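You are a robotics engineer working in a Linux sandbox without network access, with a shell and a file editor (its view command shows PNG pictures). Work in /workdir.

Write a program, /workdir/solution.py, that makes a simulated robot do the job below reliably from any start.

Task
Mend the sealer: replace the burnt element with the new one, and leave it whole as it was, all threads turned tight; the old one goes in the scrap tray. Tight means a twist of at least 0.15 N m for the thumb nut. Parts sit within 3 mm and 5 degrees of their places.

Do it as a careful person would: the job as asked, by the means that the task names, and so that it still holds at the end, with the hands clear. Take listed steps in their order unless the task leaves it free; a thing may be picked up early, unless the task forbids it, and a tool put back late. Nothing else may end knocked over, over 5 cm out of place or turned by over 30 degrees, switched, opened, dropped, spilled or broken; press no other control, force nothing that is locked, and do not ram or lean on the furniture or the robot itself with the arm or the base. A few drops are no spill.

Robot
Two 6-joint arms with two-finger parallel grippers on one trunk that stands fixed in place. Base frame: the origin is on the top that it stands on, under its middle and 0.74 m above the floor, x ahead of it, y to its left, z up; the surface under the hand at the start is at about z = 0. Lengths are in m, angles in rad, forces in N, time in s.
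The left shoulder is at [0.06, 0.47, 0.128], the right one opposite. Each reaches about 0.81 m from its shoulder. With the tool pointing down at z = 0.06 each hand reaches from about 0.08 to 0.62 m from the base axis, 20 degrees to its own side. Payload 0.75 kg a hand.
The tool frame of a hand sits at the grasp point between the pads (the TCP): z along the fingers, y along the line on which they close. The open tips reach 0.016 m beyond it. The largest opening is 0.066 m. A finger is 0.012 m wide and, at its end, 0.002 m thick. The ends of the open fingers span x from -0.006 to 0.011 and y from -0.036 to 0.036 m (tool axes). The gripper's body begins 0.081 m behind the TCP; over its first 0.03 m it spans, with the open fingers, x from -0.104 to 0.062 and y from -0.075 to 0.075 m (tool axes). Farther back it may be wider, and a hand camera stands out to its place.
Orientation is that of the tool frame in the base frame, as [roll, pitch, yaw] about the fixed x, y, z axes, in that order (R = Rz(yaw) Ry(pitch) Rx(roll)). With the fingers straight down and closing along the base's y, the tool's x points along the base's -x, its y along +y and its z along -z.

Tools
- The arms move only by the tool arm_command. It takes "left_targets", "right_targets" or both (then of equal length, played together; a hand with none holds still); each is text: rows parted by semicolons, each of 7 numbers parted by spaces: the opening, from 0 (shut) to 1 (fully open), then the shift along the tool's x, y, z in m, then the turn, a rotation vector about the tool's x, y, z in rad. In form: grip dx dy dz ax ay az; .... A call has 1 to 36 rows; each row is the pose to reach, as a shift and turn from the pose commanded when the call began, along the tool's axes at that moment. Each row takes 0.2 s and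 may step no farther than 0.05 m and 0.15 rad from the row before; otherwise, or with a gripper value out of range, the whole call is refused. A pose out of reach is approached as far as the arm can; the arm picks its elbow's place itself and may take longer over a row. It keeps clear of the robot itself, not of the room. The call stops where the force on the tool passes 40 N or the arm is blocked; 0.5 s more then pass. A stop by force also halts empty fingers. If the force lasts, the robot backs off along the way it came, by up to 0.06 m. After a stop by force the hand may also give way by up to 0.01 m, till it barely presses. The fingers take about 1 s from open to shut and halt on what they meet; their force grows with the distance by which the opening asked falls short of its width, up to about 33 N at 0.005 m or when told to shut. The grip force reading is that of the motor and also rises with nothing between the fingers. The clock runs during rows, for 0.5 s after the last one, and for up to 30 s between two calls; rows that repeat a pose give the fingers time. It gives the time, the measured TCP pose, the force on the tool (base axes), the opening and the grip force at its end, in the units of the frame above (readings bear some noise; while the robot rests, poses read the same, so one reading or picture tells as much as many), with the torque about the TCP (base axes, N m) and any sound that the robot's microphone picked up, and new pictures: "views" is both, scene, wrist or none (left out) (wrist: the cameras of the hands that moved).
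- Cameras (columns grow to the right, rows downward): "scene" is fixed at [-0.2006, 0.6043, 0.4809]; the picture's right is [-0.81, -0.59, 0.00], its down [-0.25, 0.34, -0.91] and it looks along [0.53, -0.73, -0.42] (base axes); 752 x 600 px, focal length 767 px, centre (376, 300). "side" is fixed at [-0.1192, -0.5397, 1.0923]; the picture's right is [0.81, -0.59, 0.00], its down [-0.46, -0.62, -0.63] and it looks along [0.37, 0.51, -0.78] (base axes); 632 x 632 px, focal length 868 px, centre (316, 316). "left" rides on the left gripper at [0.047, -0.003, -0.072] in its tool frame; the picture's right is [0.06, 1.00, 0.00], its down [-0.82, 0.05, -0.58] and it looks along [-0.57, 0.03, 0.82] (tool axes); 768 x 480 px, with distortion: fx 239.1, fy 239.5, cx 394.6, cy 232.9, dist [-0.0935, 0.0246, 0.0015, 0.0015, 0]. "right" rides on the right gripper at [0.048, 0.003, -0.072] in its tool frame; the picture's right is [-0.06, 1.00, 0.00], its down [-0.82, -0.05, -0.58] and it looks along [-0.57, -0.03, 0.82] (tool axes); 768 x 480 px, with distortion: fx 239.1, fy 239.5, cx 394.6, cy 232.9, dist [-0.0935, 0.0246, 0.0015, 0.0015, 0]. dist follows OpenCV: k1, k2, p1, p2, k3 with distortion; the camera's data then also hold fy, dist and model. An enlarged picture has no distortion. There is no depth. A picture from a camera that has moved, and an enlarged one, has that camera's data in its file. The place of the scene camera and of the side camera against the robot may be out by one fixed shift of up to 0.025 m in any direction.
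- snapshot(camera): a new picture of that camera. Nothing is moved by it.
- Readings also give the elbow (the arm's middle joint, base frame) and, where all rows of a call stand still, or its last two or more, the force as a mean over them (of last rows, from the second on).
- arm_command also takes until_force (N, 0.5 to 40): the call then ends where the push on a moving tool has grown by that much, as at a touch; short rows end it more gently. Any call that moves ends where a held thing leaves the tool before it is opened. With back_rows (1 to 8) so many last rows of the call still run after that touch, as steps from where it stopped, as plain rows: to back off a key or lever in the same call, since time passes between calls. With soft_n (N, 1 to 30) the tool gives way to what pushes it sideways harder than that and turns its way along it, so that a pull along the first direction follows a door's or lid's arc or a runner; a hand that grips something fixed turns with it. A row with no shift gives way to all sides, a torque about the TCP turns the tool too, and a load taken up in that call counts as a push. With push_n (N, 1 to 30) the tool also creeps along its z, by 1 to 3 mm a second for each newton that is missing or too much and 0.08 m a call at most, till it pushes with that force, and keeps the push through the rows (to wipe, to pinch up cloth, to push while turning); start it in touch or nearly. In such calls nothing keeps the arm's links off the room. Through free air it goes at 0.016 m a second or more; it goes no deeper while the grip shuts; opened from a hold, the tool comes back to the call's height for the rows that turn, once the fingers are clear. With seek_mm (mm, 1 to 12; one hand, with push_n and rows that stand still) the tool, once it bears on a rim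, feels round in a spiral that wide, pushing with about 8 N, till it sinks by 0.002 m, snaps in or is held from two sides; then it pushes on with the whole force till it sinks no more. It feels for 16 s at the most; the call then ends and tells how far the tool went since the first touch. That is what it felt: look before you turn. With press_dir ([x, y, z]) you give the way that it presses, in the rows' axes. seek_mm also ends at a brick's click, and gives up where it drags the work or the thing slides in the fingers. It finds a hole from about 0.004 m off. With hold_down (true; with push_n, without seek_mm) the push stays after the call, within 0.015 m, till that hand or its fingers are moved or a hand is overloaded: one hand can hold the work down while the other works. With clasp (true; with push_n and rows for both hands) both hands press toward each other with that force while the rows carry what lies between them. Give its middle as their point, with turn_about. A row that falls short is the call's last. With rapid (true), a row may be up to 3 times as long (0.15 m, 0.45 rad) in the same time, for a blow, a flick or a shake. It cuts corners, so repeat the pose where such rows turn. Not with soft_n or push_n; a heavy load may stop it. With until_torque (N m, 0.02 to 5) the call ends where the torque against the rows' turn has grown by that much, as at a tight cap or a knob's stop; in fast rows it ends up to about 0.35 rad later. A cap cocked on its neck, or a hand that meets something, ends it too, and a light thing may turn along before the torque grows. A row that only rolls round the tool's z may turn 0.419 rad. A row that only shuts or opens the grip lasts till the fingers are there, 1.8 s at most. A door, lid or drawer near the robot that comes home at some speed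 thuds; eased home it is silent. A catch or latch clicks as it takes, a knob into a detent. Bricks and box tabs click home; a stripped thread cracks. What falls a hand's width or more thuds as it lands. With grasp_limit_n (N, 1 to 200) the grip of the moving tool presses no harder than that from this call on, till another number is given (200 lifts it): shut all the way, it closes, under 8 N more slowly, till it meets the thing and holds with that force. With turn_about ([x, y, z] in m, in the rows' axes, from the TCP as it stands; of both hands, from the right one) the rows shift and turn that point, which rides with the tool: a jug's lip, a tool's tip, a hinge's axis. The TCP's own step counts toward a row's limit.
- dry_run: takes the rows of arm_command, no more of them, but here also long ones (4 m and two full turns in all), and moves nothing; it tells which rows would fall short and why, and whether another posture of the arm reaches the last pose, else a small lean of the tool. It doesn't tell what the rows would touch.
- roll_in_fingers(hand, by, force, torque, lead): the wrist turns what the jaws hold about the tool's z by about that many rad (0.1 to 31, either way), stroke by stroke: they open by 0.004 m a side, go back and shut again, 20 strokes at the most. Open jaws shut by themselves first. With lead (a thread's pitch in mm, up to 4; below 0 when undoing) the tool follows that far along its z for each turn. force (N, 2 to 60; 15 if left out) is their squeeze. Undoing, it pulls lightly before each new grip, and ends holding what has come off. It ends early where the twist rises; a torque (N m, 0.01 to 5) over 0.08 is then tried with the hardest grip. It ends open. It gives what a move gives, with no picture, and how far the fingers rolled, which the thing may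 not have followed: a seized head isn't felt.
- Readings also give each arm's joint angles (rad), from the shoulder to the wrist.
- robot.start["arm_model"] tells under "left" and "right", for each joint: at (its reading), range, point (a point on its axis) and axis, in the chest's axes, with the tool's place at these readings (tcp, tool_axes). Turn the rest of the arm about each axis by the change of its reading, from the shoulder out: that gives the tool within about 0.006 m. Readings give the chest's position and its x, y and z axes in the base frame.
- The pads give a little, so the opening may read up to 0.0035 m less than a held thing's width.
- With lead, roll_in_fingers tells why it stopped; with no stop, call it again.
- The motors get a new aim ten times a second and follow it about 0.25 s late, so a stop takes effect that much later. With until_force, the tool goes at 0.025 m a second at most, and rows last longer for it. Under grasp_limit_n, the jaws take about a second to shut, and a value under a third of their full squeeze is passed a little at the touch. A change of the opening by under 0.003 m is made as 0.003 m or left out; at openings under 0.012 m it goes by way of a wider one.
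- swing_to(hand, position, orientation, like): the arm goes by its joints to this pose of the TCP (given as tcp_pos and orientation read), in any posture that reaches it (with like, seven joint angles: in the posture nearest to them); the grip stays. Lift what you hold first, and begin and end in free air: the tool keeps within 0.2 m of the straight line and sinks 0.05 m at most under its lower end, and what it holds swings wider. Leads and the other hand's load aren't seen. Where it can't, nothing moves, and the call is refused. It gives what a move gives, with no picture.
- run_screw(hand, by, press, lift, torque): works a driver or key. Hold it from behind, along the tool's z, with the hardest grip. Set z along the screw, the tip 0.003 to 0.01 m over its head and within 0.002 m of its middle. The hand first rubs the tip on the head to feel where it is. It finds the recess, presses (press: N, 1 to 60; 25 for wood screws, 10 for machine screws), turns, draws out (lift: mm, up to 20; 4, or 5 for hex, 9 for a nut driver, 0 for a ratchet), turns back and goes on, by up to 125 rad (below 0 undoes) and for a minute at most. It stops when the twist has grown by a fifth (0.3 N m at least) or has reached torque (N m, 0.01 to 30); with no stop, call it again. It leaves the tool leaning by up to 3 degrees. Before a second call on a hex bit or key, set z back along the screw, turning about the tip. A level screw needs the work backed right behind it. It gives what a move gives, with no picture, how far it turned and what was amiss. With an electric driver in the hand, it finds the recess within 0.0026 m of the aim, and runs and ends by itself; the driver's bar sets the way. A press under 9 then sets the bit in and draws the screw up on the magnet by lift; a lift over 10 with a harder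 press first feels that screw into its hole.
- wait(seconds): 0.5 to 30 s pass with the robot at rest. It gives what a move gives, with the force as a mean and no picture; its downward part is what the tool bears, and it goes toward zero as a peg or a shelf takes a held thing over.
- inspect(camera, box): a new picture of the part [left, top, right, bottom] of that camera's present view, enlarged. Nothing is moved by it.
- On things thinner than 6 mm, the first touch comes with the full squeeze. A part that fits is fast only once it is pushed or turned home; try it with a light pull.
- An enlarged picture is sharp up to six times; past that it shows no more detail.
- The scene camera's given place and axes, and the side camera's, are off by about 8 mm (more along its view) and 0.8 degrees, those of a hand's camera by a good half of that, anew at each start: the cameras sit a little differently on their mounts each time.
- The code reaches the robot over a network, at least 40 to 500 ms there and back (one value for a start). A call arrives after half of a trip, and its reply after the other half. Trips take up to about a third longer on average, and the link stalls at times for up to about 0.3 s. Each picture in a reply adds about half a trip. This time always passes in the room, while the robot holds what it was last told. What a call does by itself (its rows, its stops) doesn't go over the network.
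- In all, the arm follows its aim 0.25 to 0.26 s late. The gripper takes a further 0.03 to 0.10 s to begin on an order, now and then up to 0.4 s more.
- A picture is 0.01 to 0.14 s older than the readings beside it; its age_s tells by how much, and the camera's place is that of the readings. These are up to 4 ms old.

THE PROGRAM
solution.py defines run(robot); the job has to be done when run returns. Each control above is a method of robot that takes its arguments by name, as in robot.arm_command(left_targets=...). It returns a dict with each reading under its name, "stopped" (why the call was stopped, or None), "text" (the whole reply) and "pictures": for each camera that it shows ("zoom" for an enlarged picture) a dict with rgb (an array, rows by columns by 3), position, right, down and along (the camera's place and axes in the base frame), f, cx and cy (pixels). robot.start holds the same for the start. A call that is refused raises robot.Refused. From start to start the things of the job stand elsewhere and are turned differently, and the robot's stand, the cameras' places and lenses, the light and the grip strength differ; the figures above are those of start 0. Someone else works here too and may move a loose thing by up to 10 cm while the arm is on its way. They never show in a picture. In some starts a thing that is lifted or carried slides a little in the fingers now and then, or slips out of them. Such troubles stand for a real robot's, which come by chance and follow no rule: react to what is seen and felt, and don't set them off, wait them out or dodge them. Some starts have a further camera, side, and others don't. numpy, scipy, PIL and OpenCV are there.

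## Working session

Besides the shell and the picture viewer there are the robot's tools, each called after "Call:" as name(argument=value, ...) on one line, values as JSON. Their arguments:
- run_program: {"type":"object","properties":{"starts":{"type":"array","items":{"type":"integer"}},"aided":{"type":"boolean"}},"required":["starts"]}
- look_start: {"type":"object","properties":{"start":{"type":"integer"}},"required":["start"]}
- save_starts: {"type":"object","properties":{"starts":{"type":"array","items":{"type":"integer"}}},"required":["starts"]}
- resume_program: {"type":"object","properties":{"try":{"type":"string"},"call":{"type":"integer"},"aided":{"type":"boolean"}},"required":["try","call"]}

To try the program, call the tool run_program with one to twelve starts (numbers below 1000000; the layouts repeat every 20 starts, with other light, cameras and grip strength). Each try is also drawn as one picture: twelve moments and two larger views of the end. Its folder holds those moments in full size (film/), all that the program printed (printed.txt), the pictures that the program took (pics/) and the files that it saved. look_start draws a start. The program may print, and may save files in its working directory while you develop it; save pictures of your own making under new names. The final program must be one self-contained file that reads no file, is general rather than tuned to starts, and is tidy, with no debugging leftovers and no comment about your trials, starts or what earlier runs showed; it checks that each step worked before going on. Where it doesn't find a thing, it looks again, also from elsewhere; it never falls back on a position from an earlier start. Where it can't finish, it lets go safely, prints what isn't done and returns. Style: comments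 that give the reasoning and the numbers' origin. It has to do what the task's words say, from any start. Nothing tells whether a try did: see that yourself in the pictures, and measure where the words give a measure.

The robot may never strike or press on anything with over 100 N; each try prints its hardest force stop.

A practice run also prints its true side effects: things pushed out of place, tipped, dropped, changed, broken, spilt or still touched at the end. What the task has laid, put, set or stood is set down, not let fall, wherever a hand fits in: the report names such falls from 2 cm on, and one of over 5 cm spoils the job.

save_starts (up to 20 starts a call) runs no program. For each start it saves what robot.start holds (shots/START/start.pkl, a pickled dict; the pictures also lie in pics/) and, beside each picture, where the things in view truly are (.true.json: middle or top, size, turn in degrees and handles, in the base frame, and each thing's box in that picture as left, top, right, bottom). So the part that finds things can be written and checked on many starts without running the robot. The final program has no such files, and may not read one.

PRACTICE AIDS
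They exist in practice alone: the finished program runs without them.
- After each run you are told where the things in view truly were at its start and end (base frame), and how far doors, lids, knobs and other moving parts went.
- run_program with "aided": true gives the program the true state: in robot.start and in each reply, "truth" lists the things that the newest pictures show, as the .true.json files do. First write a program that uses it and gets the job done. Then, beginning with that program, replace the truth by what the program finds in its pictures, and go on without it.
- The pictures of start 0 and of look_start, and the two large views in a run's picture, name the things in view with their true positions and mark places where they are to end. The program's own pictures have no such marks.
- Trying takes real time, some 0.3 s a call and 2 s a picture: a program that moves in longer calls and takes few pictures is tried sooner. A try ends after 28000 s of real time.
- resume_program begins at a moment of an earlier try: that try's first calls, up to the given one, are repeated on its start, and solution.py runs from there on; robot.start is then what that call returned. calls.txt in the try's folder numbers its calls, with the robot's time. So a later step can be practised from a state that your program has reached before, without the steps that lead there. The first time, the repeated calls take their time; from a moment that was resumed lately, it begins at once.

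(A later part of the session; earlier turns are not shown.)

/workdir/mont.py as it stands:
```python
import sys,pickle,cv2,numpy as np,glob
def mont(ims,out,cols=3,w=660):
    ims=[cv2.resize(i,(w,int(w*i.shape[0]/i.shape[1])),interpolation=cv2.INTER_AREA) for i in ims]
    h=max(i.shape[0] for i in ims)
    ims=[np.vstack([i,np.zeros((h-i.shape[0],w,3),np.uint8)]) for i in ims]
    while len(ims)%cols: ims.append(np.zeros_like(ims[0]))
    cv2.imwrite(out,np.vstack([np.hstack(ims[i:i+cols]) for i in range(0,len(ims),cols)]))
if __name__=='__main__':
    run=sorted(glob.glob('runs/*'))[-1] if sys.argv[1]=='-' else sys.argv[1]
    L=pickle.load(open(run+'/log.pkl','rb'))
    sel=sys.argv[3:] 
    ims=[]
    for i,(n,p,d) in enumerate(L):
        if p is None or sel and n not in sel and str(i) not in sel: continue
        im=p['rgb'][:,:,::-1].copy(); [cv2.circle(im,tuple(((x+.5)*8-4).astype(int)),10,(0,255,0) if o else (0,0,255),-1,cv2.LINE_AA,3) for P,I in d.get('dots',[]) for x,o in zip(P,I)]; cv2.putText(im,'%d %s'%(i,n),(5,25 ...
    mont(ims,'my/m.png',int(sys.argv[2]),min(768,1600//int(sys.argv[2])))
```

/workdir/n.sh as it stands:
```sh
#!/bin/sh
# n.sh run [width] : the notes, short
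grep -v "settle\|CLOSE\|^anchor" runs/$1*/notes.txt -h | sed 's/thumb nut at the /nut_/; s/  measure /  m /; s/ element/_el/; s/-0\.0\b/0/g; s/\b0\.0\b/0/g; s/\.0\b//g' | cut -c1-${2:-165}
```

```bash
cd /workdir && ./n.sh 031 | grep -v "^look\|roll\|stroke\|nut in tool" | head -90
```

```text
sealer 0.86 247 [-0.6 0 0.1][-0.2 -0.2 -0.1]
===== screw the nut_hinge back on pic 1
    flat 0.26 9 higher 0.28 10 other 0.63 39
  find nut_hinge [18] 0.63 39 [-129 -189.8 14.2][-48.1 -27 -0.3] ASKEW 
    flat 0.39 37 higher 0.39 37 other 0.60 55
  find nut_hinge [77] 0.60 55 [-70.6 -145.1 75.6][0.1 54.5 -0.1] ASKEW 
    flat 0.30 28 higher 0.31 29 other 0.53 41
  find nut_hinge [95] 0.53 41 [-11.8 -95.2 94.5][-3.9 50.5 1.7] ASKEW 
    flat 0.35 23 higher 0.38 24 other 0.57 60
  find nut_hinge [18] 0.57 60 [-127.3 -186.6 7][-106.3 103.1 5.7] ASKEW 
    flat 0.36 21 higher 0.41 24 other 0.61 39
  find nut_hinge [77] 0.61 39 [-146.7 -202 77.4][-44.6 -23.1 -1] ASKEW 
    flat 0.30 29 higher 0.30 29 other 0.68 25
  find nut_hinge [95] 0.68 25 [-154.2 -218.5 87.9][81.2 -46.2 0.8] ASKEW 
    flat 0.76 73 higher 0.77 74 other 0.92 130
  find nut_hinge [18] 0.92 130 [-130.4 -185.7 3.7][175.6 -9.9 1.6] ASKEW 
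grasp right (1, -0.6108652381980153, 0.5) [14.5 26.7]
    flat 0.18 14 higher 0.18 14 other 0.30 35
  MISS nut_hinge 0.30 35 [-117.6 -188.6 3.8][1.2 135.9 -2.7] ASKEW moved [12.9 -2.8 0]  
SETBACK the nut_hinge is not where it was call 401
sealer 0.84 240 [-1.1 0.5 0.9][0 0 0]
    flat 0.25 20 higher 0.25 20 other 0.52 68
  find nut_hinge [18] 0.52 68 [-130 -186.2 14.6][-35.9 -17.9 -1] ASKEW 
    flat 0.31 17 higher 0.33 19 other 0.55 43
  find nut_hinge [77] 0.55 43 [-144.4 -201.1 78.2][-42 -23.2 -0.4] ASKEW 
    flat 0.29 28 higher 0.50 16 other 0.50 33
  find nut_hinge [95] 0.50 33 [-19.6 -213.1 88.6][-81.9 -38 -8.1] ASKEW 
    flat 0.59 19 higher 0.61 34 other 0.63 38
  find nut_hinge [18] 0.63 38 [-129.2 -188.1 17.6][-25.3 -40.3 -0.7] ASKEW 
    flat 0.43 41 higher 0.42 40 other 0.57 53
  find nut_hinge [77] 0.57 53 [-70.5 -144.6 75.8][0 54.9 0] ASKEW 
    flat 0.39 37 higher 0.36 35 other 0.49 44
  find nut_hinge [95] 0.49 44 [-58.4 -110 90.3][102 -1.4 -1.3] ASKEW 
    flat 0.76 73 higher 0.76 73 other 0.95 135
  find nut_hinge [18] 0.95 135 [-130.5 -186.4 3][176.6 11.9 0.9] ASKEW 
grasp right (1, -0.6108652381980153, 0.5) [14.5 26.8]
    flat 0.15 11 higher 0.17 12 other 0.20 19
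  MISS nut_hinge 0.21 22 [-129.8 -187.7 2.7][177.1 12 -0.1] ASKEW moved [0.8 -1.3 -0.5]  
SETBACK the nut_hinge is not where it was call 415
sealer 0.82 234 [-0.5 0.4 1.7][0 0.1 -0.2]
    flat 0.24 16 higher 0.24 17 other 0.47 62
  find nut_hinge [18] 0.47 62 [-129.4 -186.4 14.5][-35.8 -16.4 -1.5] ASKEW 
    flat 0.25 19 higher 0.39 35 other 0.49 46
  find nut_hinge [77] 0.49 46 [-144.6 -200.4 76.5][-43.1 -24.8 0] ASKEW 
    flat 0.30 29 higher 0.30 29 other 0.35 48
  find nut_hinge [95] 0.35 48 [-57.7 -217.6 84.8][-98.2 100.1 -3.3] ASKEW 
    flat 0.30 8 higher 0.26 7 other 0.56 43
  find nut_hinge [18] 0.56 43 [-127.2 -194.6 7.9][90.8 -95.9 -8.7] ASKEW 
    flat 0.40 38 higher 0.42 40 other 0.61 56
  find nut_hinge [77] 0.61 56 [-70.5 -145.1 76][0 55.1 0] ASKEW 
    flat 0.30 28 higher 0.28 26 other 0.57 44
  find nut_hinge [95] 0.57 44 [-12.1 -95.1 94.6][-1.6 52.9 0.6] ASKEW 
    flat 0.76 73 higher 0.76 73 other 1.00 142
  find nut_hinge [18] 1.00 142 [-130.7 -186.1 3.6][177.8 -11.2 1] ASKEW 
grasp right (1, -0.6108652381980153, 0.5) [14.5 27.2]
    flat 0.18 14 higher 0.18 14 other 0.18 20
  MISS nut_hinge 0.18 20 [-114.1 -170.4 14.5][0.1 46.2 -0.2] ASKEW moved [16.7 15.6 10.7]  
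SETBACK the nut_hinge is not where it was call 429
sealer 0.85 243 [-0.6 0.1 1.7][0 0.1 -0.1]
    flat 0.40 23 higher 0.40 23 other 0.50 66
  find nut_hinge [18] 0.50 66 [-129.7 -186.1 14.4][-34.7 -17.1 -1.2] ASKEW 
    flat 0.27 21 higher 0.27 22 other 0.51 41
  find nut_hinge [77] 0.51 41 [-136.3 -208.6 63][92.1 93.7 1.8] ASKEW 
    flat 0.40 20 higher 0.37 18 other 0.65 26
  find nut_hinge [95] 0.65 26 [-154.1 -218.1 87.9][81.4 -46.5 0.6] ASKEW 
    flat 0.54 19 higher 0.54 19 other 0.65 37
  find nut_hinge [18] 0.65 37 [-121.6 -197 7.8][96.4 95.6 -1.3] ASKEW 
    flat 0.38 36 higher 0.34 33 other 0.58 54
  find nut_hinge [77] 0.58 54 [-70.7 -144.9 75.9][-0.1 54.3 0] ASKEW 
    flat 0.25 24 higher 0.40 38 other 0.51 42
  find nut_hinge [95] 0.51 42 [-58.8 -109.8 90.5][102 -2.6 -2.6] ASKEW 
    flat 0.76 73 higher 0.76 73 other 1.00 142
  find nut_hinge [18] 1.00 142 [-130.3 -187.2 1.5][178.2 -11.2 1.4] ASKEW 
grasp right (1, -0.6108652381980153, 0.5) [14.5 26.5]
    flat 0.14 10 higher 0.14 10 other 0.17 20
  MISS nut_hinge 0.20 22 [-129.6 -187.6 1][178.2 -11.2 0.5] ASKEW moved [0.9 -0.5 -0.7]  
SETBACK the nut_hinge is not where it was call 443
sealer 0.83 234 [-0.3 0.7 1.8][0.1 0 -0.1]
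    flat 0.47 45 higher 0.47 45 other 0.67 79
  find nut_hinge [18] 0.67 79 [-134.5 -189.2 8.6][43.6 -74.4 0.3] ASKEW 
    flat 0.23 22 higher 0.24 23 other 0.34 48
  find nut_hinge [77] 0.34 48 [-140.8 -204.2 63.6][-93.9 -89.9 -6.9] ASKEW 
    flat 0.28 27 higher 0.27 26 other 0.32 46
  find nut_hinge [95] 0.32 46 [-61.4 -225.2 91.2][46.6 -22.9 1.5] ASKEW 
    flat 0.59 17 higher 0.59 17 other 0.71 30
  find nut_hinge [18] 0.71 30 [-125.5 -194.4 6][171.5 0 9.2] ASKEW 
    flat 0.43 41 higher 0.45 43 other 0.53 64
  find nut_hinge [77] 0.53 64 [-78 -144.9 67.8][-2.6 -101.9 -2.7] ASKEW 
    flat 0.39 37 higher 0.38 36 other 0.59 42
  find nut_hinge [95] 0.59 42 [-58.4 -109.4 90.6][100.1 -3.3 -3.2] ASKEW 
```

```bash
cd /workdir; python mont.py runs/031_start1 2 1 2 3 4
```

```text
(no output)
```

View /workdir/my/m.png

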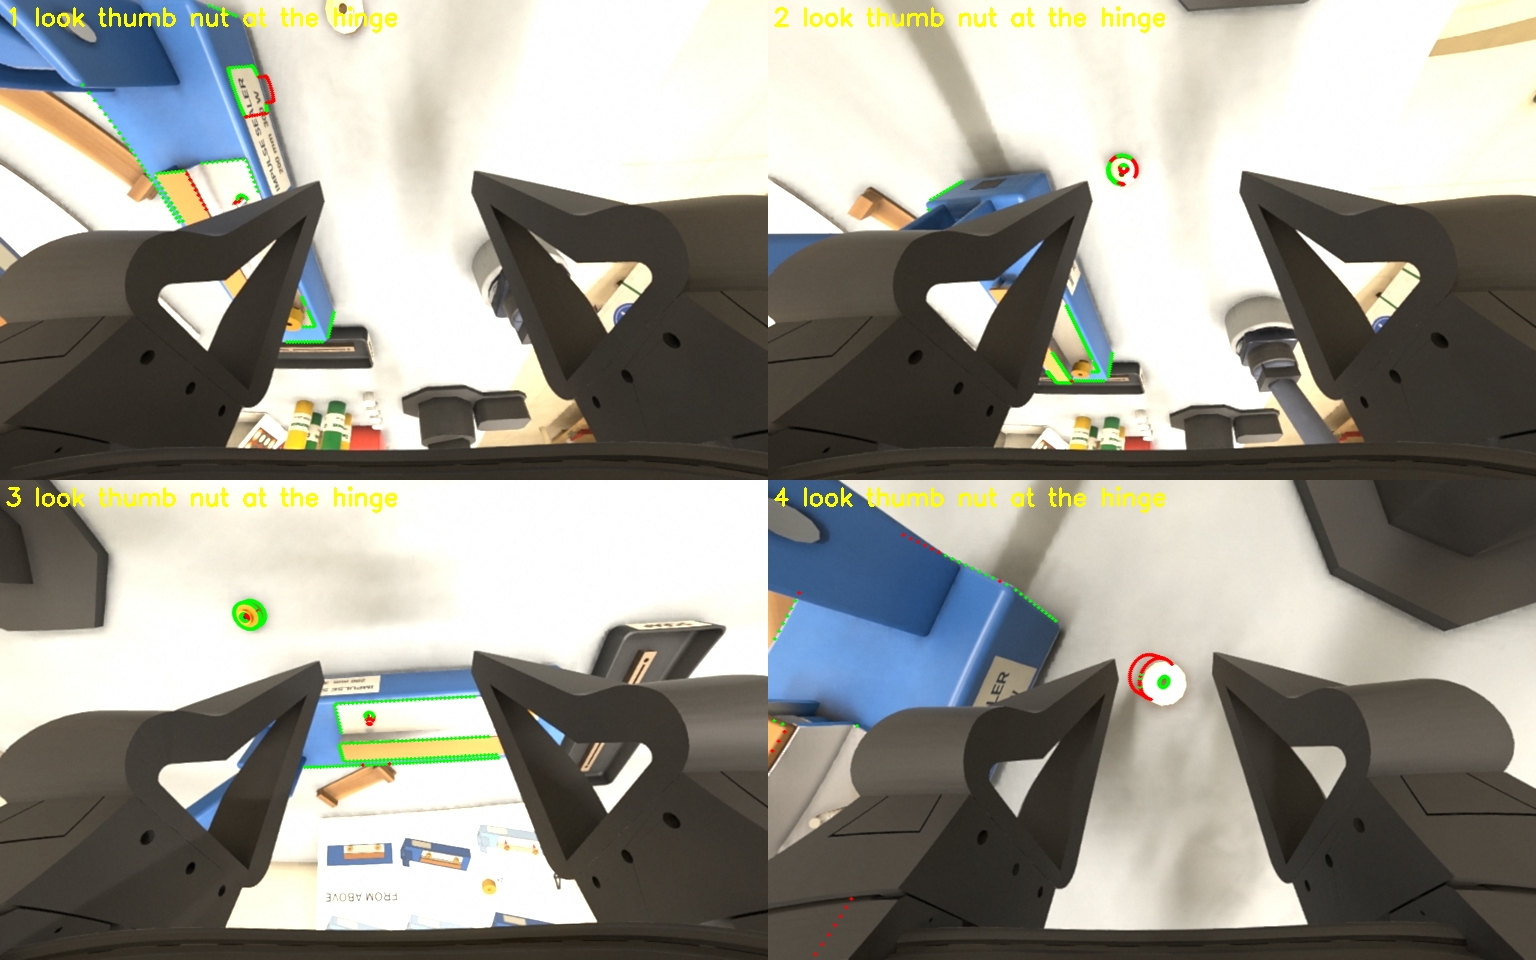

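```bash
cd /workdir; ls; wc -l src/*.py x6.py; cat build.sh res.sh n.sh
```

```text
base.py
build.sh
dry.py
ed.py
kin.py
lab.py
last.py
last.sh
lib0.py
mod0.py
mont.py
my
n.sh
notes.txt
pics
plot.py
res.sh
runs
shots
show.sh
solution.py
src
src_017
src_026
src_old
start0
t1.py
t10.py
t11.py
t12.py
t13.py
t14.py
t15.py
t16.py
t17.py
t18.py
t19.py
t2.py
t20.py
t21.py
t22.py
t23.py
t3.py
t4.py
t5.py
t6.py
t7.py
t8.py
t9.py
vis.py
x0.py
x1.py
x2.py
x3.py
x4.py
x5.py
x6.py
x7.py
x8.py
x9.py
  127 src/a_geom.py
  288 src/b_vision.py
  159 src/c_shapes.py
  362 src/d_hand.py
   97 src/dev.py
  780 src/e_job.py
   30 x6.py
 1843 total
#!/bin/sh
cat src/a_geom.py src/dev.py src/b_vision.py src/c_shapes.py src/d_hand.py src/e_job.py "$@" > solution.py
#!/bin/sh
# res.sh [ck [lost-expr]] : build solution.py for a resume
f=None; l=None; [ -n "$1" ] && f="'/workdir/runs/$1.pkl'"; [ -n "$2" ] && l="'$2'"
sed "s#^FROM=.*#FROM=$f#; s#^LOST=.*#LOST=$l#" ${3:-x6.py} > my/drv.py; sh build.sh my/drv.py
#!/bin/sh
# n.sh run [width] : the notes, short
grep -v "settle\|CLOSE\|^anchor" runs/$1*/notes.txt -h | sed 's/thumb nut at the /nut_/; s/  measure /  m /; s/ element/_el/; s/-0\.0\b/0/g; s/\b0\.0\b/0/g; s/\.0\b//g' | cut -c1-${2:-165}
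```

```bash
cd /workdir; cat src/a_geom.py src/dev.py x6.py
```

```text
import itertools
from functools import partial

import cv2
import numpy as np
from scipy.ndimage import gaussian_filter1d
from scipy.spatial import ConvexHull
from scipy.spatial.transform import Rotation

MM = 0.001
DEG = np.pi / 180
X, Y, Z = np.eye(3)


class Setback(Exception):
    """A step did not work; it may when it is tried again."""


# ---------------------------------------------------------------------------------------------
# Poses (4 x 4 matrices)
# ---------------------------------------------------------------------------------------------

def rot(vector):
    return Rotation.from_rotvec(vector).as_matrix()


def rotvec(matrix):
    return Rotation.from_matrix(matrix).as_rotvec()


def pose(place=(0, 0, 0), axes=np.eye(3)):
    result = np.eye(4)
    result[:3, :3] = axes
    result[:3, 3] = place
    return result


def squared_up(axes):
    """The rotation nearest to three rounded axes, given as rows."""
    u, _, v = np.linalg.svd(np.array(axes, float).T)
    return u @ v


def inv(t):
    return pose(-t[:3, :3].T @ t[:3, 3], t[:3, :3].T)


def apply(t, points):
    return np.asarray(points, float) @ t[:3, :3].T + t[:3, 3]


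def small(six):
    """The pose for a shift and a rotation vector."""
    return pose(six[:3], rot(six[3:]))


def six(t):
    return np.r_[t[:3, 3], rotvec(t[:3, :3])]


def twist(a, b):
    """Shift and turn from pose a to pose b, along the axes of their common frame."""
    return np.r_[b[:3, 3] - a[:3, 3], rotvec(b[:3, :3] @ a[:3, :3].T)]


def raised(t, height):
    return pose(height * Z) @ t


def unit(v):
    return v / (np.linalg.norm(v, axis=-1, keepdims=True) + 1e-12)


def ring(count):
    """Level directions all round."""
    angles = np.arange(count) * 2 * np.pi / count
    return np.c_[np.cos(angles), np.sin(angles), 0 * angles]


def flat(place, yaw=0.0):
    """A level pose."""
    return pose(place, rot(yaw * Z))


def yaw_of(t):
    return np.arctan2(t[1, 0], t[0, 0])


def wrapped(angle, period):
    return (angle + period / 2) % period - period / 2


def tilt_of(t):
    return np.arccos(np.clip(t[2, 2], -1, 1))


def levelled(t, height):
    return flat([t[0, 3], t[1, 3], height], yaw_of(t))


def box(x, y, z):
    """The low and the high corner, from three ranges in mm."""
    return np.array([x, y, z], float).T * MM


def corners_of(low_and_high):
    return np.array(list(itertools.product(*low_and_high.T)))


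def wire_frame(low_and_high, step=8 * MM):
    """Points along the twelve edges of a box."""
    return np.concatenate([np.linspace(a, b, 2 + int(np.linalg.norm(b - a) / step))
                           for a, b in itertools.combinations(corners_of(low_and_high), 2) if (a != b).sum() == 1])


def distance(corners, points):
    """About how far the nearest of the points lies outside the convex solid with these corners."""
    planes = ConvexHull(corners).equations
    return (points @ planes[:, :3].T + planes[:, 3]).max(1).min()


def downward(place, yaw=0.0, lean=0.0):
    """Tool pose with the fingers down. At yaw 0 they close along y and the camera looks toward +x;
    lean swings the fingertips away from the camera's side, about the line on which they close."""
    return pose(place, rot(yaw * Z) @ np.diag([-1.0, 1.0, -1.0]) @ rot(-lean * Y))


import pickle
np.set_printoptions(precision=4,suppress=True,linewidth=170)
LOG=[]; MOVES=[]; SETTLES=[]
def keep(name,pic,d,**kw): LOG.append((name,pic,dict({k:v for k,v in d.items() if k not in ('pictures','text')},**kw)))
def dump(): [e[2].pop('hold',0) for e in LOG]; pickle.dump(LOG,open('log.pkl','wb')); pickle.dump((MOVES,SETTLES),open('moves.pkl','wb'))
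def mm(v): return '['+' '.join('%.1f'%x for x in np.ravel(v)*1e3)+']'
def dg(v): return '['+' '.join('%.1f'%x for x in np.degrees(np.ravel(v)))+']'
def ps(t): return mm(t[:3,3])+dg(rotvec(t[:3,:3]))
def tl(t): return mm(t[:3,3])+dg(t[:2,2])
def overlay(fit,view,im=None,scale=1):
    if im is None: im=cv2.resize(view.rgb[:,:,::-1].astype(np.uint8),None,fx=scale,fy=scale,interpolation=cv2.INTER_CUBIC)
    sightings,error,limit,seen=fit.dev; k=0
    for s in sightings:
        n=len(s[1])
        if s[0] is view and id(view) in seen:
            edges,ins,st=seen[id(view)]; inl=np.zeros(len(ins),bool); inl[np.where(st)[0]]=(abs(error)<limit)[k:k+n]
            for p,o,i in zip(view.pixels(apply(fit.pose,edges.points)),ins,inl):
                if o: cv2.circle(im,tuple(((p+.5)*scale*8-4).astype(int)),8,(0,255,0) if i else (0,0,255),-1,cv2.LINE_AA,3)
        k+=n
    return im
def residuals(fit):
    sightings,error,limit,seen=fit.dev; names=np.concatenate([seen[id(s[0])][0].names[seen[id(s[0])][2]] for s in sightings])
    return ' '.join('%s %.1f'%(k,np.median(error[names==k])) for k in sorted(set(names)))
class Counted:
    def __init__(s,r,n=0): s.r,s.n,s.start,s.Refused,s.truth=r,n,r.start,r.Refused,{t['name']:t for t in r.start.get('truth',[])}
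    def __getattr__(s,k):
        f=getattr(s.r,k)
        def g(**kw):
            s.n+=1; d=f(**kw)
            s.truth.update({t['name']:t for t in d.get('truth',[]) or []}); s.last=d
            if d.get('truth'): s.nuts=[t for t in d['truth'] if t['name']=='thumb nut']
            if 'sound' in d.get('text','') or 'heard' in d.get('text',''): note('SOUND',[l for l in d['text'].split('\n') if 'sound' in l or 'heard' in l])
            return d
        return g
def plain(o):
    if isinstance(o,Counted): return ('@robot',)
    if isinstance(o,(Fit,View)): return None
    if isinstance(o,dict): return {k:plain(v) for k,v in o.items()}
    if type(o) is list: return [plain(v) for v in o]
    if callable(o) and getattr(o,'__name__',None) in globals(): return ('@fn',o.__name__)
    if type(o).__module__==Counted.__module__ and hasattr(o,'__dict__') and not callable(o):
        if id(o) in SEEN: return ('@ref',id(o))
        SEEN.add(id(o)); return ('@obj',type(o).__name__,id(o),plain(o.__dict__))
    return o
def revive(o,robot,refs):
    if type(o) is tuple and o and type(o[0]) is str:
        if o[0]=='@robot': return robot
        if o[0]=='@fn': return globals()[o[1]]
        if o[0]=='@ref': return refs[o[1]]
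        if o[0]=='@obj':
            c=globals()[o[1]]; x=refs[o[2]]=c.__new__(c); x.__dict__.update(revive(o[3],robot,refs)); return x
    if isinstance(o,dict): return {k:revive(v,robot,refs) for k,v in o.items()}
    if type(o) is list: return [revive(v,robot,refs) for v in o]
    return o
SEEN=set()
def save(name,robot,things):
    SEEN.clear(); st=dict(robot.start); 
    pickle.dump((robot.n,st,plain(things)),open('ck_%s.pkl'%name,'wb')); note('CHECKPOINT',name,'call',robot.n)
def load(path,robot):
    n,st,things=pickle.load(open(path,'rb')); r=Counted(robot,n); r.start=st
    return r,revive(things,r,{})

NOTES=open('notes.txt','w')
def note(*a): print(*a,file=NOTES,flush=True)
detail=note
def shown(name,view,hand,fit):
    key=id(view)
    if not (LOG and LOG[-1][2].get('key')==key):
        LOG.append(('',view.picture,dict(key=key,camera=view.camera,dots=[],hold=view)))
        if len(LOG)>1: LOG[-2][2].pop('hold',None)
    d=LOG[-1][2]; LOG[-1]=((LOG[-1][0]+' '+name).strip(),LOG[-1][1],d)
    if hand: d.update(tool=hand.tool,gap=hand.gap,q=hand.q)
    sightings,error,limit,seen=fit.dev
    if id(view) in seen:
        edges,ins,st=seen[id(view)]
        if len(error)==st.sum():
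            inl=np.zeros(len(ins),bool); inl[np.where(st)[0]]=abs(error)<limit
            P=fit.pose
            d['dots'].append((view.pixels(apply(P,edges.points))[ins],inl[ins]))
def truth_of(robot,part):
    T=getattr(robot,'truth',{}); n={'cover':'element cover'}.get(part.name,part.name)
    if 'nut' in n: n='thumb nut'
    if n not in T or 'spare sealer' not in T: return ''
    s=T['spare sealer']; S=flat([*s['centre'][:2],0],(s['yaw']+90)*DEG)@pose([.006,.025,0]); t=T[n]
    if 'nut' in n and robot.__dict__.get('nuts'): t=min(robot.nuts,key=lambda t:np.linalg.norm(apply(inv(S),t['centre'])-part.place))
    return 'TRUE %s top %.0f yaw %.0f tilt %.0f'%(mm(apply(inv(S),t['centre'])[:2]),t['foot_top_z'][1]*1e3,t['yaw']-s['yaw'],t['tilt'])
def sealer_truth(robot):
    s=getattr(robot,'truth',{}).get('spare sealer')
    if not s: return ''
    k=(*s['centre'][:2],s['yaw'],s['tilt'])
    if robot.__dict__.get('was')==k: return ''
    robot.was=k; return 'SEALER AT %s'%str(k)
def watch(hand,route):
    pts=np.concatenate([apply(P,np.linspace([x,b[0,1],z],[x,b[1,1],z],30)) for P,b in ((LEVER_OPEN,LEVER),(np.eye(4),POSTS)) for x in b[:,0] for z in b[:,2]])
    if hand.side=='right' and abs(hand.from_base[0,3])>.05:
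        d=[(distance(s,pts),k,i) for i,q in enumerate(route) if i%2==0 or i==len(route)-1 for k,s in enumerate(hand.solids(q,hand.gap))]
        if min(d)[0]<.010: note('  CLOSE',mm(min(d)[0]),'solid',min(d)[1],'row',min(d)[2],'of',len(route),tl(hand.tool_at(route[min(d)[2]])))

FROM=None
LOST=None
def shim(job,robot):
    job.things=[job.sealer,*job.hinge,*job.loose]
    for p in job.things:
        if 'shape' in p.__dict__: p.edges=p.__dict__.pop('shape'); p.first_held=None
    if LOST:
        h=job.working; h.take(robot.wait(seconds=.5)); h.commanded,h.anchored,h.opening=h.read,False,0
        p=eval(LOST); p.seen=p.seated=False; p.level=None; job.recover()
def run(robot):
    k=0
    if FROM: robot,(job,k)=load(FROM,robot); shim(job,robot)
    else: robot=Counted(robot); job=Job(robot)
    steps=job.steps()
    try:
        for i in range(k,len(steps)):
            what,step=steps[i]; note('=====',what,'pic',len(LOG))
            for attempt in range(8):
                try:
                    if attempt: job.recover()
                    step(); break
                except (Setback,robot.Refused) as e:
                    print('SETBACK',what,':',str(e)[:90],'call',robot.n); note('SETBACK',e,'call',robot.n)
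                    keep('scene',robot.snapshot(camera='scene')['pictures']['scene'],{})
            else:
                job.give_up(); print('NOT DONE',what); return
            save(str(i+1),robot,[job,i+1])
        print('DONE')
    finally: dump()
```

```bash
cd /workdir; cat src/b_vision.py
```

```text
# ---------------------------------------------------------------------------------------------
# Pictures, and fitting the edges of a known shape to them
# ---------------------------------------------------------------------------------------------

class View:
    """One picture with its lens. `camera` is the camera's pose, at first as the robot gives it."""

    def __init__(self, picture):
        self.rgb = picture['rgb'].astype(np.float32)
        self.height, self.width = self.rgb.shape[:2]
        self.focal = np.array([picture['f'], picture.get('fy', picture['f'])])
        self.centre = np.array([picture['cx'], picture['cy']])
        self.dist = np.array(picture.get('dist', np.zeros(5)), float)
        self.camera = pose(picture['position'],
                           squared_up([picture['right'], picture['down'], picture['along']]))
        self.blocked = np.zeros((self.height, self.width), bool)
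        self.close = False
        self.white = np.percentile(self.rgb[::4, ::4].min(-1), 99.5)

    def project(self, points):
        """Pixels of points given in the camera's frame."""
        z = np.maximum(points[..., 2], 1e-4)
        x, y = np.clip(points[..., 0] / z, -4, 4), np.clip(points[..., 1] / z, -4, 4)
        k1, k2, p1, p2, k3 = self.dist
        r = x * x + y * y
        gain = 1 + r * (k1 + r * (k2 + r * k3))
        return np.stack([x * gain + 2 * p1 * x * y + p2 * (r + 2 * x * x),
                         y * gain + p1 * (r + 2 * y * y) + 2 * p2 * x * y], -1) * self.focal + self.centre

    def pixels(self, points):
        return self.project(apply(inv(self.camera), points))

    def rays(self, pixels):
        """Lines of sight through pixels, along the axes of the frame that the camera stands in."""
        lens = np.array([[self.focal[0], 0, self.centre[0]], [0, self.focal[1], self.centre[1]], [0, 0, 1]])
        xy = cv2.undistortPointsIter(np.asarray(pixels, float).reshape(-1, 1, 2), lens, self.dist,
                                     None, None, (cv2.TERM_CRITERIA_COUNT, 20, 0))[:, 0]
        return np.c_[xy, np.ones(len(xy))] @ self.camera[:3, :3].T

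    def on_level(self, pixels, height):
        rays, eye = self.rays(pixels), self.camera[:3, 3]
        return eye + rays * ((height - eye[2]) / np.minimum(rays[:, 2], -1e-3))[:, None]

    def clear(self, pixels, margin=4):
        """Which pixels lie in the picture and are not behind the fingers."""
        u, v = np.moveaxis(np.round(pixels).astype(int), -1, 0)
        inside = (u >= margin) & (v >= margin) & (u < self.width - margin) & (v < self.height - margin)
        return inside & ~self.blocked[np.clip(v, 0, self.height - 1), np.clip(u, 0, self.width - 1)]

    def colours(self, pixels):
        grid = np.clip(pixels, -9, 9999).astype(np.float32)
        return cv2.remap(self.rgb, grid[..., 0], grid[..., 1], cv2.INTER_LINEAR, borderMode=cv2.BORDER_REPLICATE)


# An edge is known by a quality that is greater inside the shape than outside. All are ratios, so
# that the brightness of the light drops out; the constants keep dark pixels' grain in check.

def blue(rgb):
    return (rgb[..., 2] - rgb[..., 0]) / (rgb.sum(-1) + 25)


def warm(rgb):
    return -blue(rgb)


def light(rgb):
    # The second term stretches the near-whites, which a bright picture squeezes together.
    return 0.3 * np.log(rgb.sum(-1) + 30) - 0.08 * np.log(800 - rgb.sum(-1))


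def dark(rgb):
    return -light(rgb)


def steel(rgb):
    return light(rgb) + warm(rgb)


def brass(rgb):
    """Yellower than grey, which the cover's orange and the sealer's blue are not."""
    return np.minimum(2 * rgb[..., 1] - rgb[..., 0] - rgb[..., 2], rgb[..., 0] - rgb[..., 2]) / (rgb.sum(-1) + 25)


def behind(points, eye, low, high):
    """Which points the box from low to high hides from the eye."""
    sight = np.where(abs(points - eye) < 1e-9, 1e-9, points - eye)
    a, b = (np.array(low) - eye) / sight, (np.array(high) - eye) / sight
    enter, leave = np.minimum(a, b).max(1), np.maximum(a, b).min(1)
    return (enter < leave) & (enter < 0.999) & (leave > 0)


class Edges:
    """Points along a shape's edges, each with the edge's direction, its outward side and its quality."""

    def __init__(self):
        self.points, self.along, self.outward = np.zeros((3, 0, 3))
        self.quality = np.zeros(0, object)
        self.names = np.zeros(0, object)  # DEV
        self.name = ''  # DEV

    def add(self, points, along, outward, quality):
        self.points = np.r_[self.points, points]
        self.along = np.r_[self.along, np.broadcast_to(along, points.shape)]
        self.outward = np.r_[self.outward, np.broadcast_to(outward, points.shape)]
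        self.quality = np.r_[self.quality, np.full(len(points), quality, object)]
        self.names = np.r_[self.names, np.full(len(points), self.name, object)]  # DEV

    def keep(self, which):
        self.points, self.along = self.points[which], self.along[which]
        self.outward, self.quality = self.outward[which], self.quality[which]
        self.names = self.names[which]  # DEV
        return self

    def include(self, other, placed):
        self.add(apply(placed, other.points), other.along @ placed[:3, :3].T, other.outward @ placed[:3, :3].T, other.quality)
        self.names[len(self.names) - len(other.names):] = other.names  # DEV

    def line(self, a, b, outward, quality, step=3 * MM):
        a, b = np.array(a, float), np.array(b, float)
        count = max(2, int(np.linalg.norm(b - a) / step))
        self.add(a + (b - a) * (np.arange(count)[:, None] + 0.5) / count, unit(b - a), outward, quality)

    def rectangle(self, low, high, height, quality, step=4 * MM):
        corners = np.array([[low[0], low[1], height], [high[0], low[1], height],
                            [high[0], high[1], height], [low[0], high[1], height]])
        for a, b in zip(corners, np.roll(corners, -1, 0)):
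            self.name = self.name[:4] + ''.join('-.+'[int(c) + 1] for c in np.round(np.cross(unit(b - a), Z)))  # DEV
            self.line(a, b, np.cross(unit(b - a), Z), quality, min(step, np.linalg.norm(b - a) / 6))

    def circle(self, centre, radius, quality, count=16):
        outward = ring(count)
        self.add(np.array(centre) + radius * outward, np.cross(Z, outward), outward, quality)

    def outline(self, low, high, radius, eye, quality, step=4 * MM, foot=True):
        """The outline, seen from the eye, of a box whose edges are rounded by the radius."""
        core = np.array([np.array(low) + radius, np.array(high) - radius])
        for axis, si, sj in itertools.product(range(3), (0, 1), (0, 1)):
            i, j = (axis + 1) % 3, (axis + 2) % 3
            corner = np.zeros(3)
            corner[[i, j]] = 2 * si - 1, 2 * sj - 1
            a = np.where(corner > 0, core[1], core[0])
            facing = corner * (eye - a) > radius
            if facing[i] == facing[j] or (corner[2] < 0 and not foot):
                continue
            sight = (eye - a) * abs(corner)
            sine = radius / np.linalg.norm(sight)
            normal = np.cross(np.eye(3)[axis], unit(sight))
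            normal = normal * np.sign(normal @ corner) * np.sqrt(1 - sine ** 2) + unit(sight) * sine
            a = a + radius * normal
            self.name = self.name[:4] + ''.join('-.+'[int(c) + 1] for c in corner)  # DEV
            length = (core[1] - core[0]) * (1 - abs(corner))
            if length.max() > step:
                self.line(a, a + length, normal, quality, min(step, length.max() / 8))


def find_edges(view, edges, to_camera, reach):
    """Search up to `reach` pixels to both sides of each edge point for a step in its quality.
    Gives the pixels found, the edges' normals there, which points are in sight and which had a step."""
    points = apply(to_camera, edges.points)
    pixels = view.project(points)
    along = unit(view.project(points + 1e-4 * edges.along @ to_camera[:3, :3].T) - pixels)
    outward = view.project(points + 1e-4 * edges.outward @ to_camera[:3, :3].T) - pixels
    normal = np.c_[along[:, 1], -along[:, 0]]
    normal *= np.sign((outward * normal).sum(1))[:, None]
    offsets = np.arange(-reach - 2, reach + 2.01, 0.5)
    probes = pixels[:, None] + offsets[None, :, None] * normal[:, None]
    rgb = sum(view.colours(probes + k * along[:, None]) for k in (-1, 0, 1)) / 3
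    value = np.zeros(rgb.shape[:2], np.float32)
    for quality in set(edges.quality):
        value[edges.quality == quality] = quality(rgb[edges.quality == quality])
    step = gaussian_filter1d(value[:, :-8] - value[:, 8:], 1.0, axis=1)
    # Of two like steps the one nearer to the expected place wins.
    score = np.where(view.clear(probes[:, 4:-4]), step * (1 - 0.4 * (offsets[4:-4] / reach) ** 2), -1)
    best, rows = score.argmax(1), np.arange(len(points))
    # The ratios shift a blurred edge toward its darker side; the change of colour itself does not.
    window = best[:, None] + np.arange(9)
    near = rgb[rows[:, None], window]
    change = np.maximum((np.diff(near, axis=1) * (near[:, -1:] - near[:, :1])).sum(-1), 0) ** 2 + 1e-9
    offset = (change * (offsets[window[:, :-1]] + 0.25)).sum(1) / change.sum(1)
    stepped = score[rows, best] > 0.03
    # Where the lamp's glare has burnt out both sides of an edge, the lack of a step says nothing.
    glare = rgb[:, abs(offsets) <= 1.5].min((1, 2)) > max(170, 0.9 * view.white)
    in_sight = view.clear(pixels) & (points[:, 2] > 0.02) & (stepped | ~glare)
    return pixels + offset[:, None] * normal, normal, in_sight, in_sight & stepped


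class Fit:
    """The pose of a shape that lays its edges on those in the pictures.

    shape(eye) gives the edges to be seen from a point in the shape's frame. The pose starts at
    `start` and is drawn toward `expected` as the covariance `spread` (shift and turn along the
    shape's own axes) says. The search narrows from `reach` pixels of a plain picture to two.
    Of the `visible` edge points, `count` lie on an edge in the end; `share` is their part."""

    def __init__(self, views, shape, expected, spread, reach=8, start=None):
        self.expected, self.prior = expected, spread
        self.pose = expected if start is None else start
        stiffness = np.linalg.inv(spread)
        reaches = [reach]
        while reaches[-1] > 1.5:
            reaches.append(reaches[-1] * 0.65)
        for reach in reaches + reaches[-1:]:
            sightings = [self.sight(view, shape, reach) for view in views]
            for tolerance in (1.2, 0.8, 0.5, 0.35):
                slope, error, limit = self.errors(sightings, tolerance)
                # Errors along one edge go together, so a point counts as if good to 1.5 pixels only.
                weight = np.maximum(0, 1 - (error / limit) ** 2) ** 2 / (1.5 + 0.2 * reach) ** 2
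                information = slope.T @ (slope * weight[:, None]) + stiffness
                pull = slope.T @ (weight * error) + stiffness @ six(inv(self.pose) @ expected)
                self.pose = self.pose @ small(np.linalg.solve(information, pull))
        self.spread = np.linalg.inv(information)
        self.count = int((abs(error) < limit).sum())
        self.visible = sum(s[-1] for s in sightings)
        self.share = self.count / max(1, self.visible)
        self.merit = self.count * self.share
        self.dev = sightings, error, limit, getattr(self, 'seen', {})  # DEV

    def sight(self, view, shape, reach):
        zoom = max(1.0, view.focal[0] / 239) if view.close else 1.0
        edges = shape(apply(inv(self.pose), view.camera[:3, 3]))
        if len(edges.points) == 0:
            return view, edges.points, np.zeros((0, 2)), np.zeros((0, 2)), 1, zoom, 0
        reach = int(np.ceil(max(2, reach * zoom)))
        found, normal, in_sight, stepped = find_edges(view, edges, inv(view.camera) @ self.pose, reach)
        self.seen = getattr(self, 'seen', {}); self.seen[id(view)] = (edges, in_sight, stepped)  # DEV
        return view, edges.points[stepped], found[stepped], normal[stepped], reach, zoom, in_sight.sum()

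    def errors(self, sightings, tolerance):
        slopes, errors, limits = [], [], []
        for view, points, found, normal, reach, zoom, _ in sightings:
            to_camera = inv(view.camera) @ self.pose
            placed = apply(to_camera, points)
            pixels = view.project(placed)
            shift = np.stack([((view.project(placed + 1e-6 * axis) - pixels) * normal).sum(1) / 1e-6
                              for axis in to_camera[:3, :3].T], 1)
            slopes.append(np.c_[shift, np.cross(points, shift)])
            errors.append(((found - pixels) * normal).sum(1))
            limits.append(np.full(len(points), max(1.2 * np.sqrt(zoom), reach * tolerance)))
        return np.concatenate(slopes), np.concatenate(errors), np.concatenate(limits)


def best_of(fits):
    return max(fits, key=lambda fit: fit.merit)


def spread_of(shift, turn):
    """A covariance from standard deviations; each is one number or three."""
    return np.diag(np.r_[np.broadcast_to(shift, 3), np.broadcast_to(turn, 3)] ** 2)



def search(view, edges, expected, radius, swing, blur, hidden=None):
    """The level poses at which an outline, laid at the expected height, best matches a picture.

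    They lie within `radius` and `swing` of the expected pose and are good to about `blur`. Each edge point
    votes with the step in its quality across the edge; the votes are capped so that no one stark edge wins."""
    sight = expected[:3, 3] - view.camera[:3, 3]
    cell, span = blur / 1.5, np.linalg.norm(edges.points[:, :2], axis=1).max()
    margin = (abs(edges.points[:, 2]).max() + 2 * blur) * np.linalg.norm(sight) / abs(sight[2])
    n, rim = int(radius / cell), int((span + margin) / cell) + 2
    ticks = np.arange(-n - rim, n + rim + 1) * cell
    grid = expected[:3, 3] + ticks[:, None, None] * X + ticks[None, :, None] * Y
    pixels = view.pixels(grid)
    clear = view.clear(pixels)
    if hidden:
        clear &= ~hidden(grid.reshape(-1, 3)).reshape(clear.shape)
    rgb = view.colours(pixels)
    values = {quality: np.where(clear, quality(rgb), np.nan).astype(np.float32) for quality in set(edges.quality)}
    some = slice(None, None, max(1, len(edges.points) // 70))
    steps = int(swing * span / blur)
    best, best_yaw = np.full((2, 2 * n + 1, 2 * n + 1), -1.0)
    for yaw in yaw_of(expected) + np.linspace(-swing, swing, 2 * steps + 1) * (steps > 0):
        inner, outer = ((edges.points + side * blur * edges.outward)[some] @ rot(yaw * Z).T for side in (-1, 1))
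        # Edges below the top are seen where the line of sight to them meets its level.
        inner, outer = (np.round((p - p[:, 2:] * sight / sight[2]) / cell).astype(int) + rim for p in (inner, outer))
        score = np.zeros(best.shape, np.float32)
        for quality, (i, j, _), (k, m, _) in zip(edges.quality[some], inner, outer):
            step = values[quality][i:i + 2 * n + 1, j:j + 2 * n + 1] - values[quality][k:k + 2 * n + 1, m:m + 2 * n + 1]
            score += np.where(step == step, np.clip(step, -0.08, 0.08), 0)
        best_yaw[score > best] = yaw
        best = np.maximum(best, score)
    poses = []
    for _ in range(4):
        i, j = np.unravel_index(best.argmax(), best.shape)
        poses.append(flat(grid[i + rim, j + rim], best_yaw[i, j]))
        best[max(0, i - 4):i + 5, max(0, j - 4):j + 5] = -1
    return poses
```

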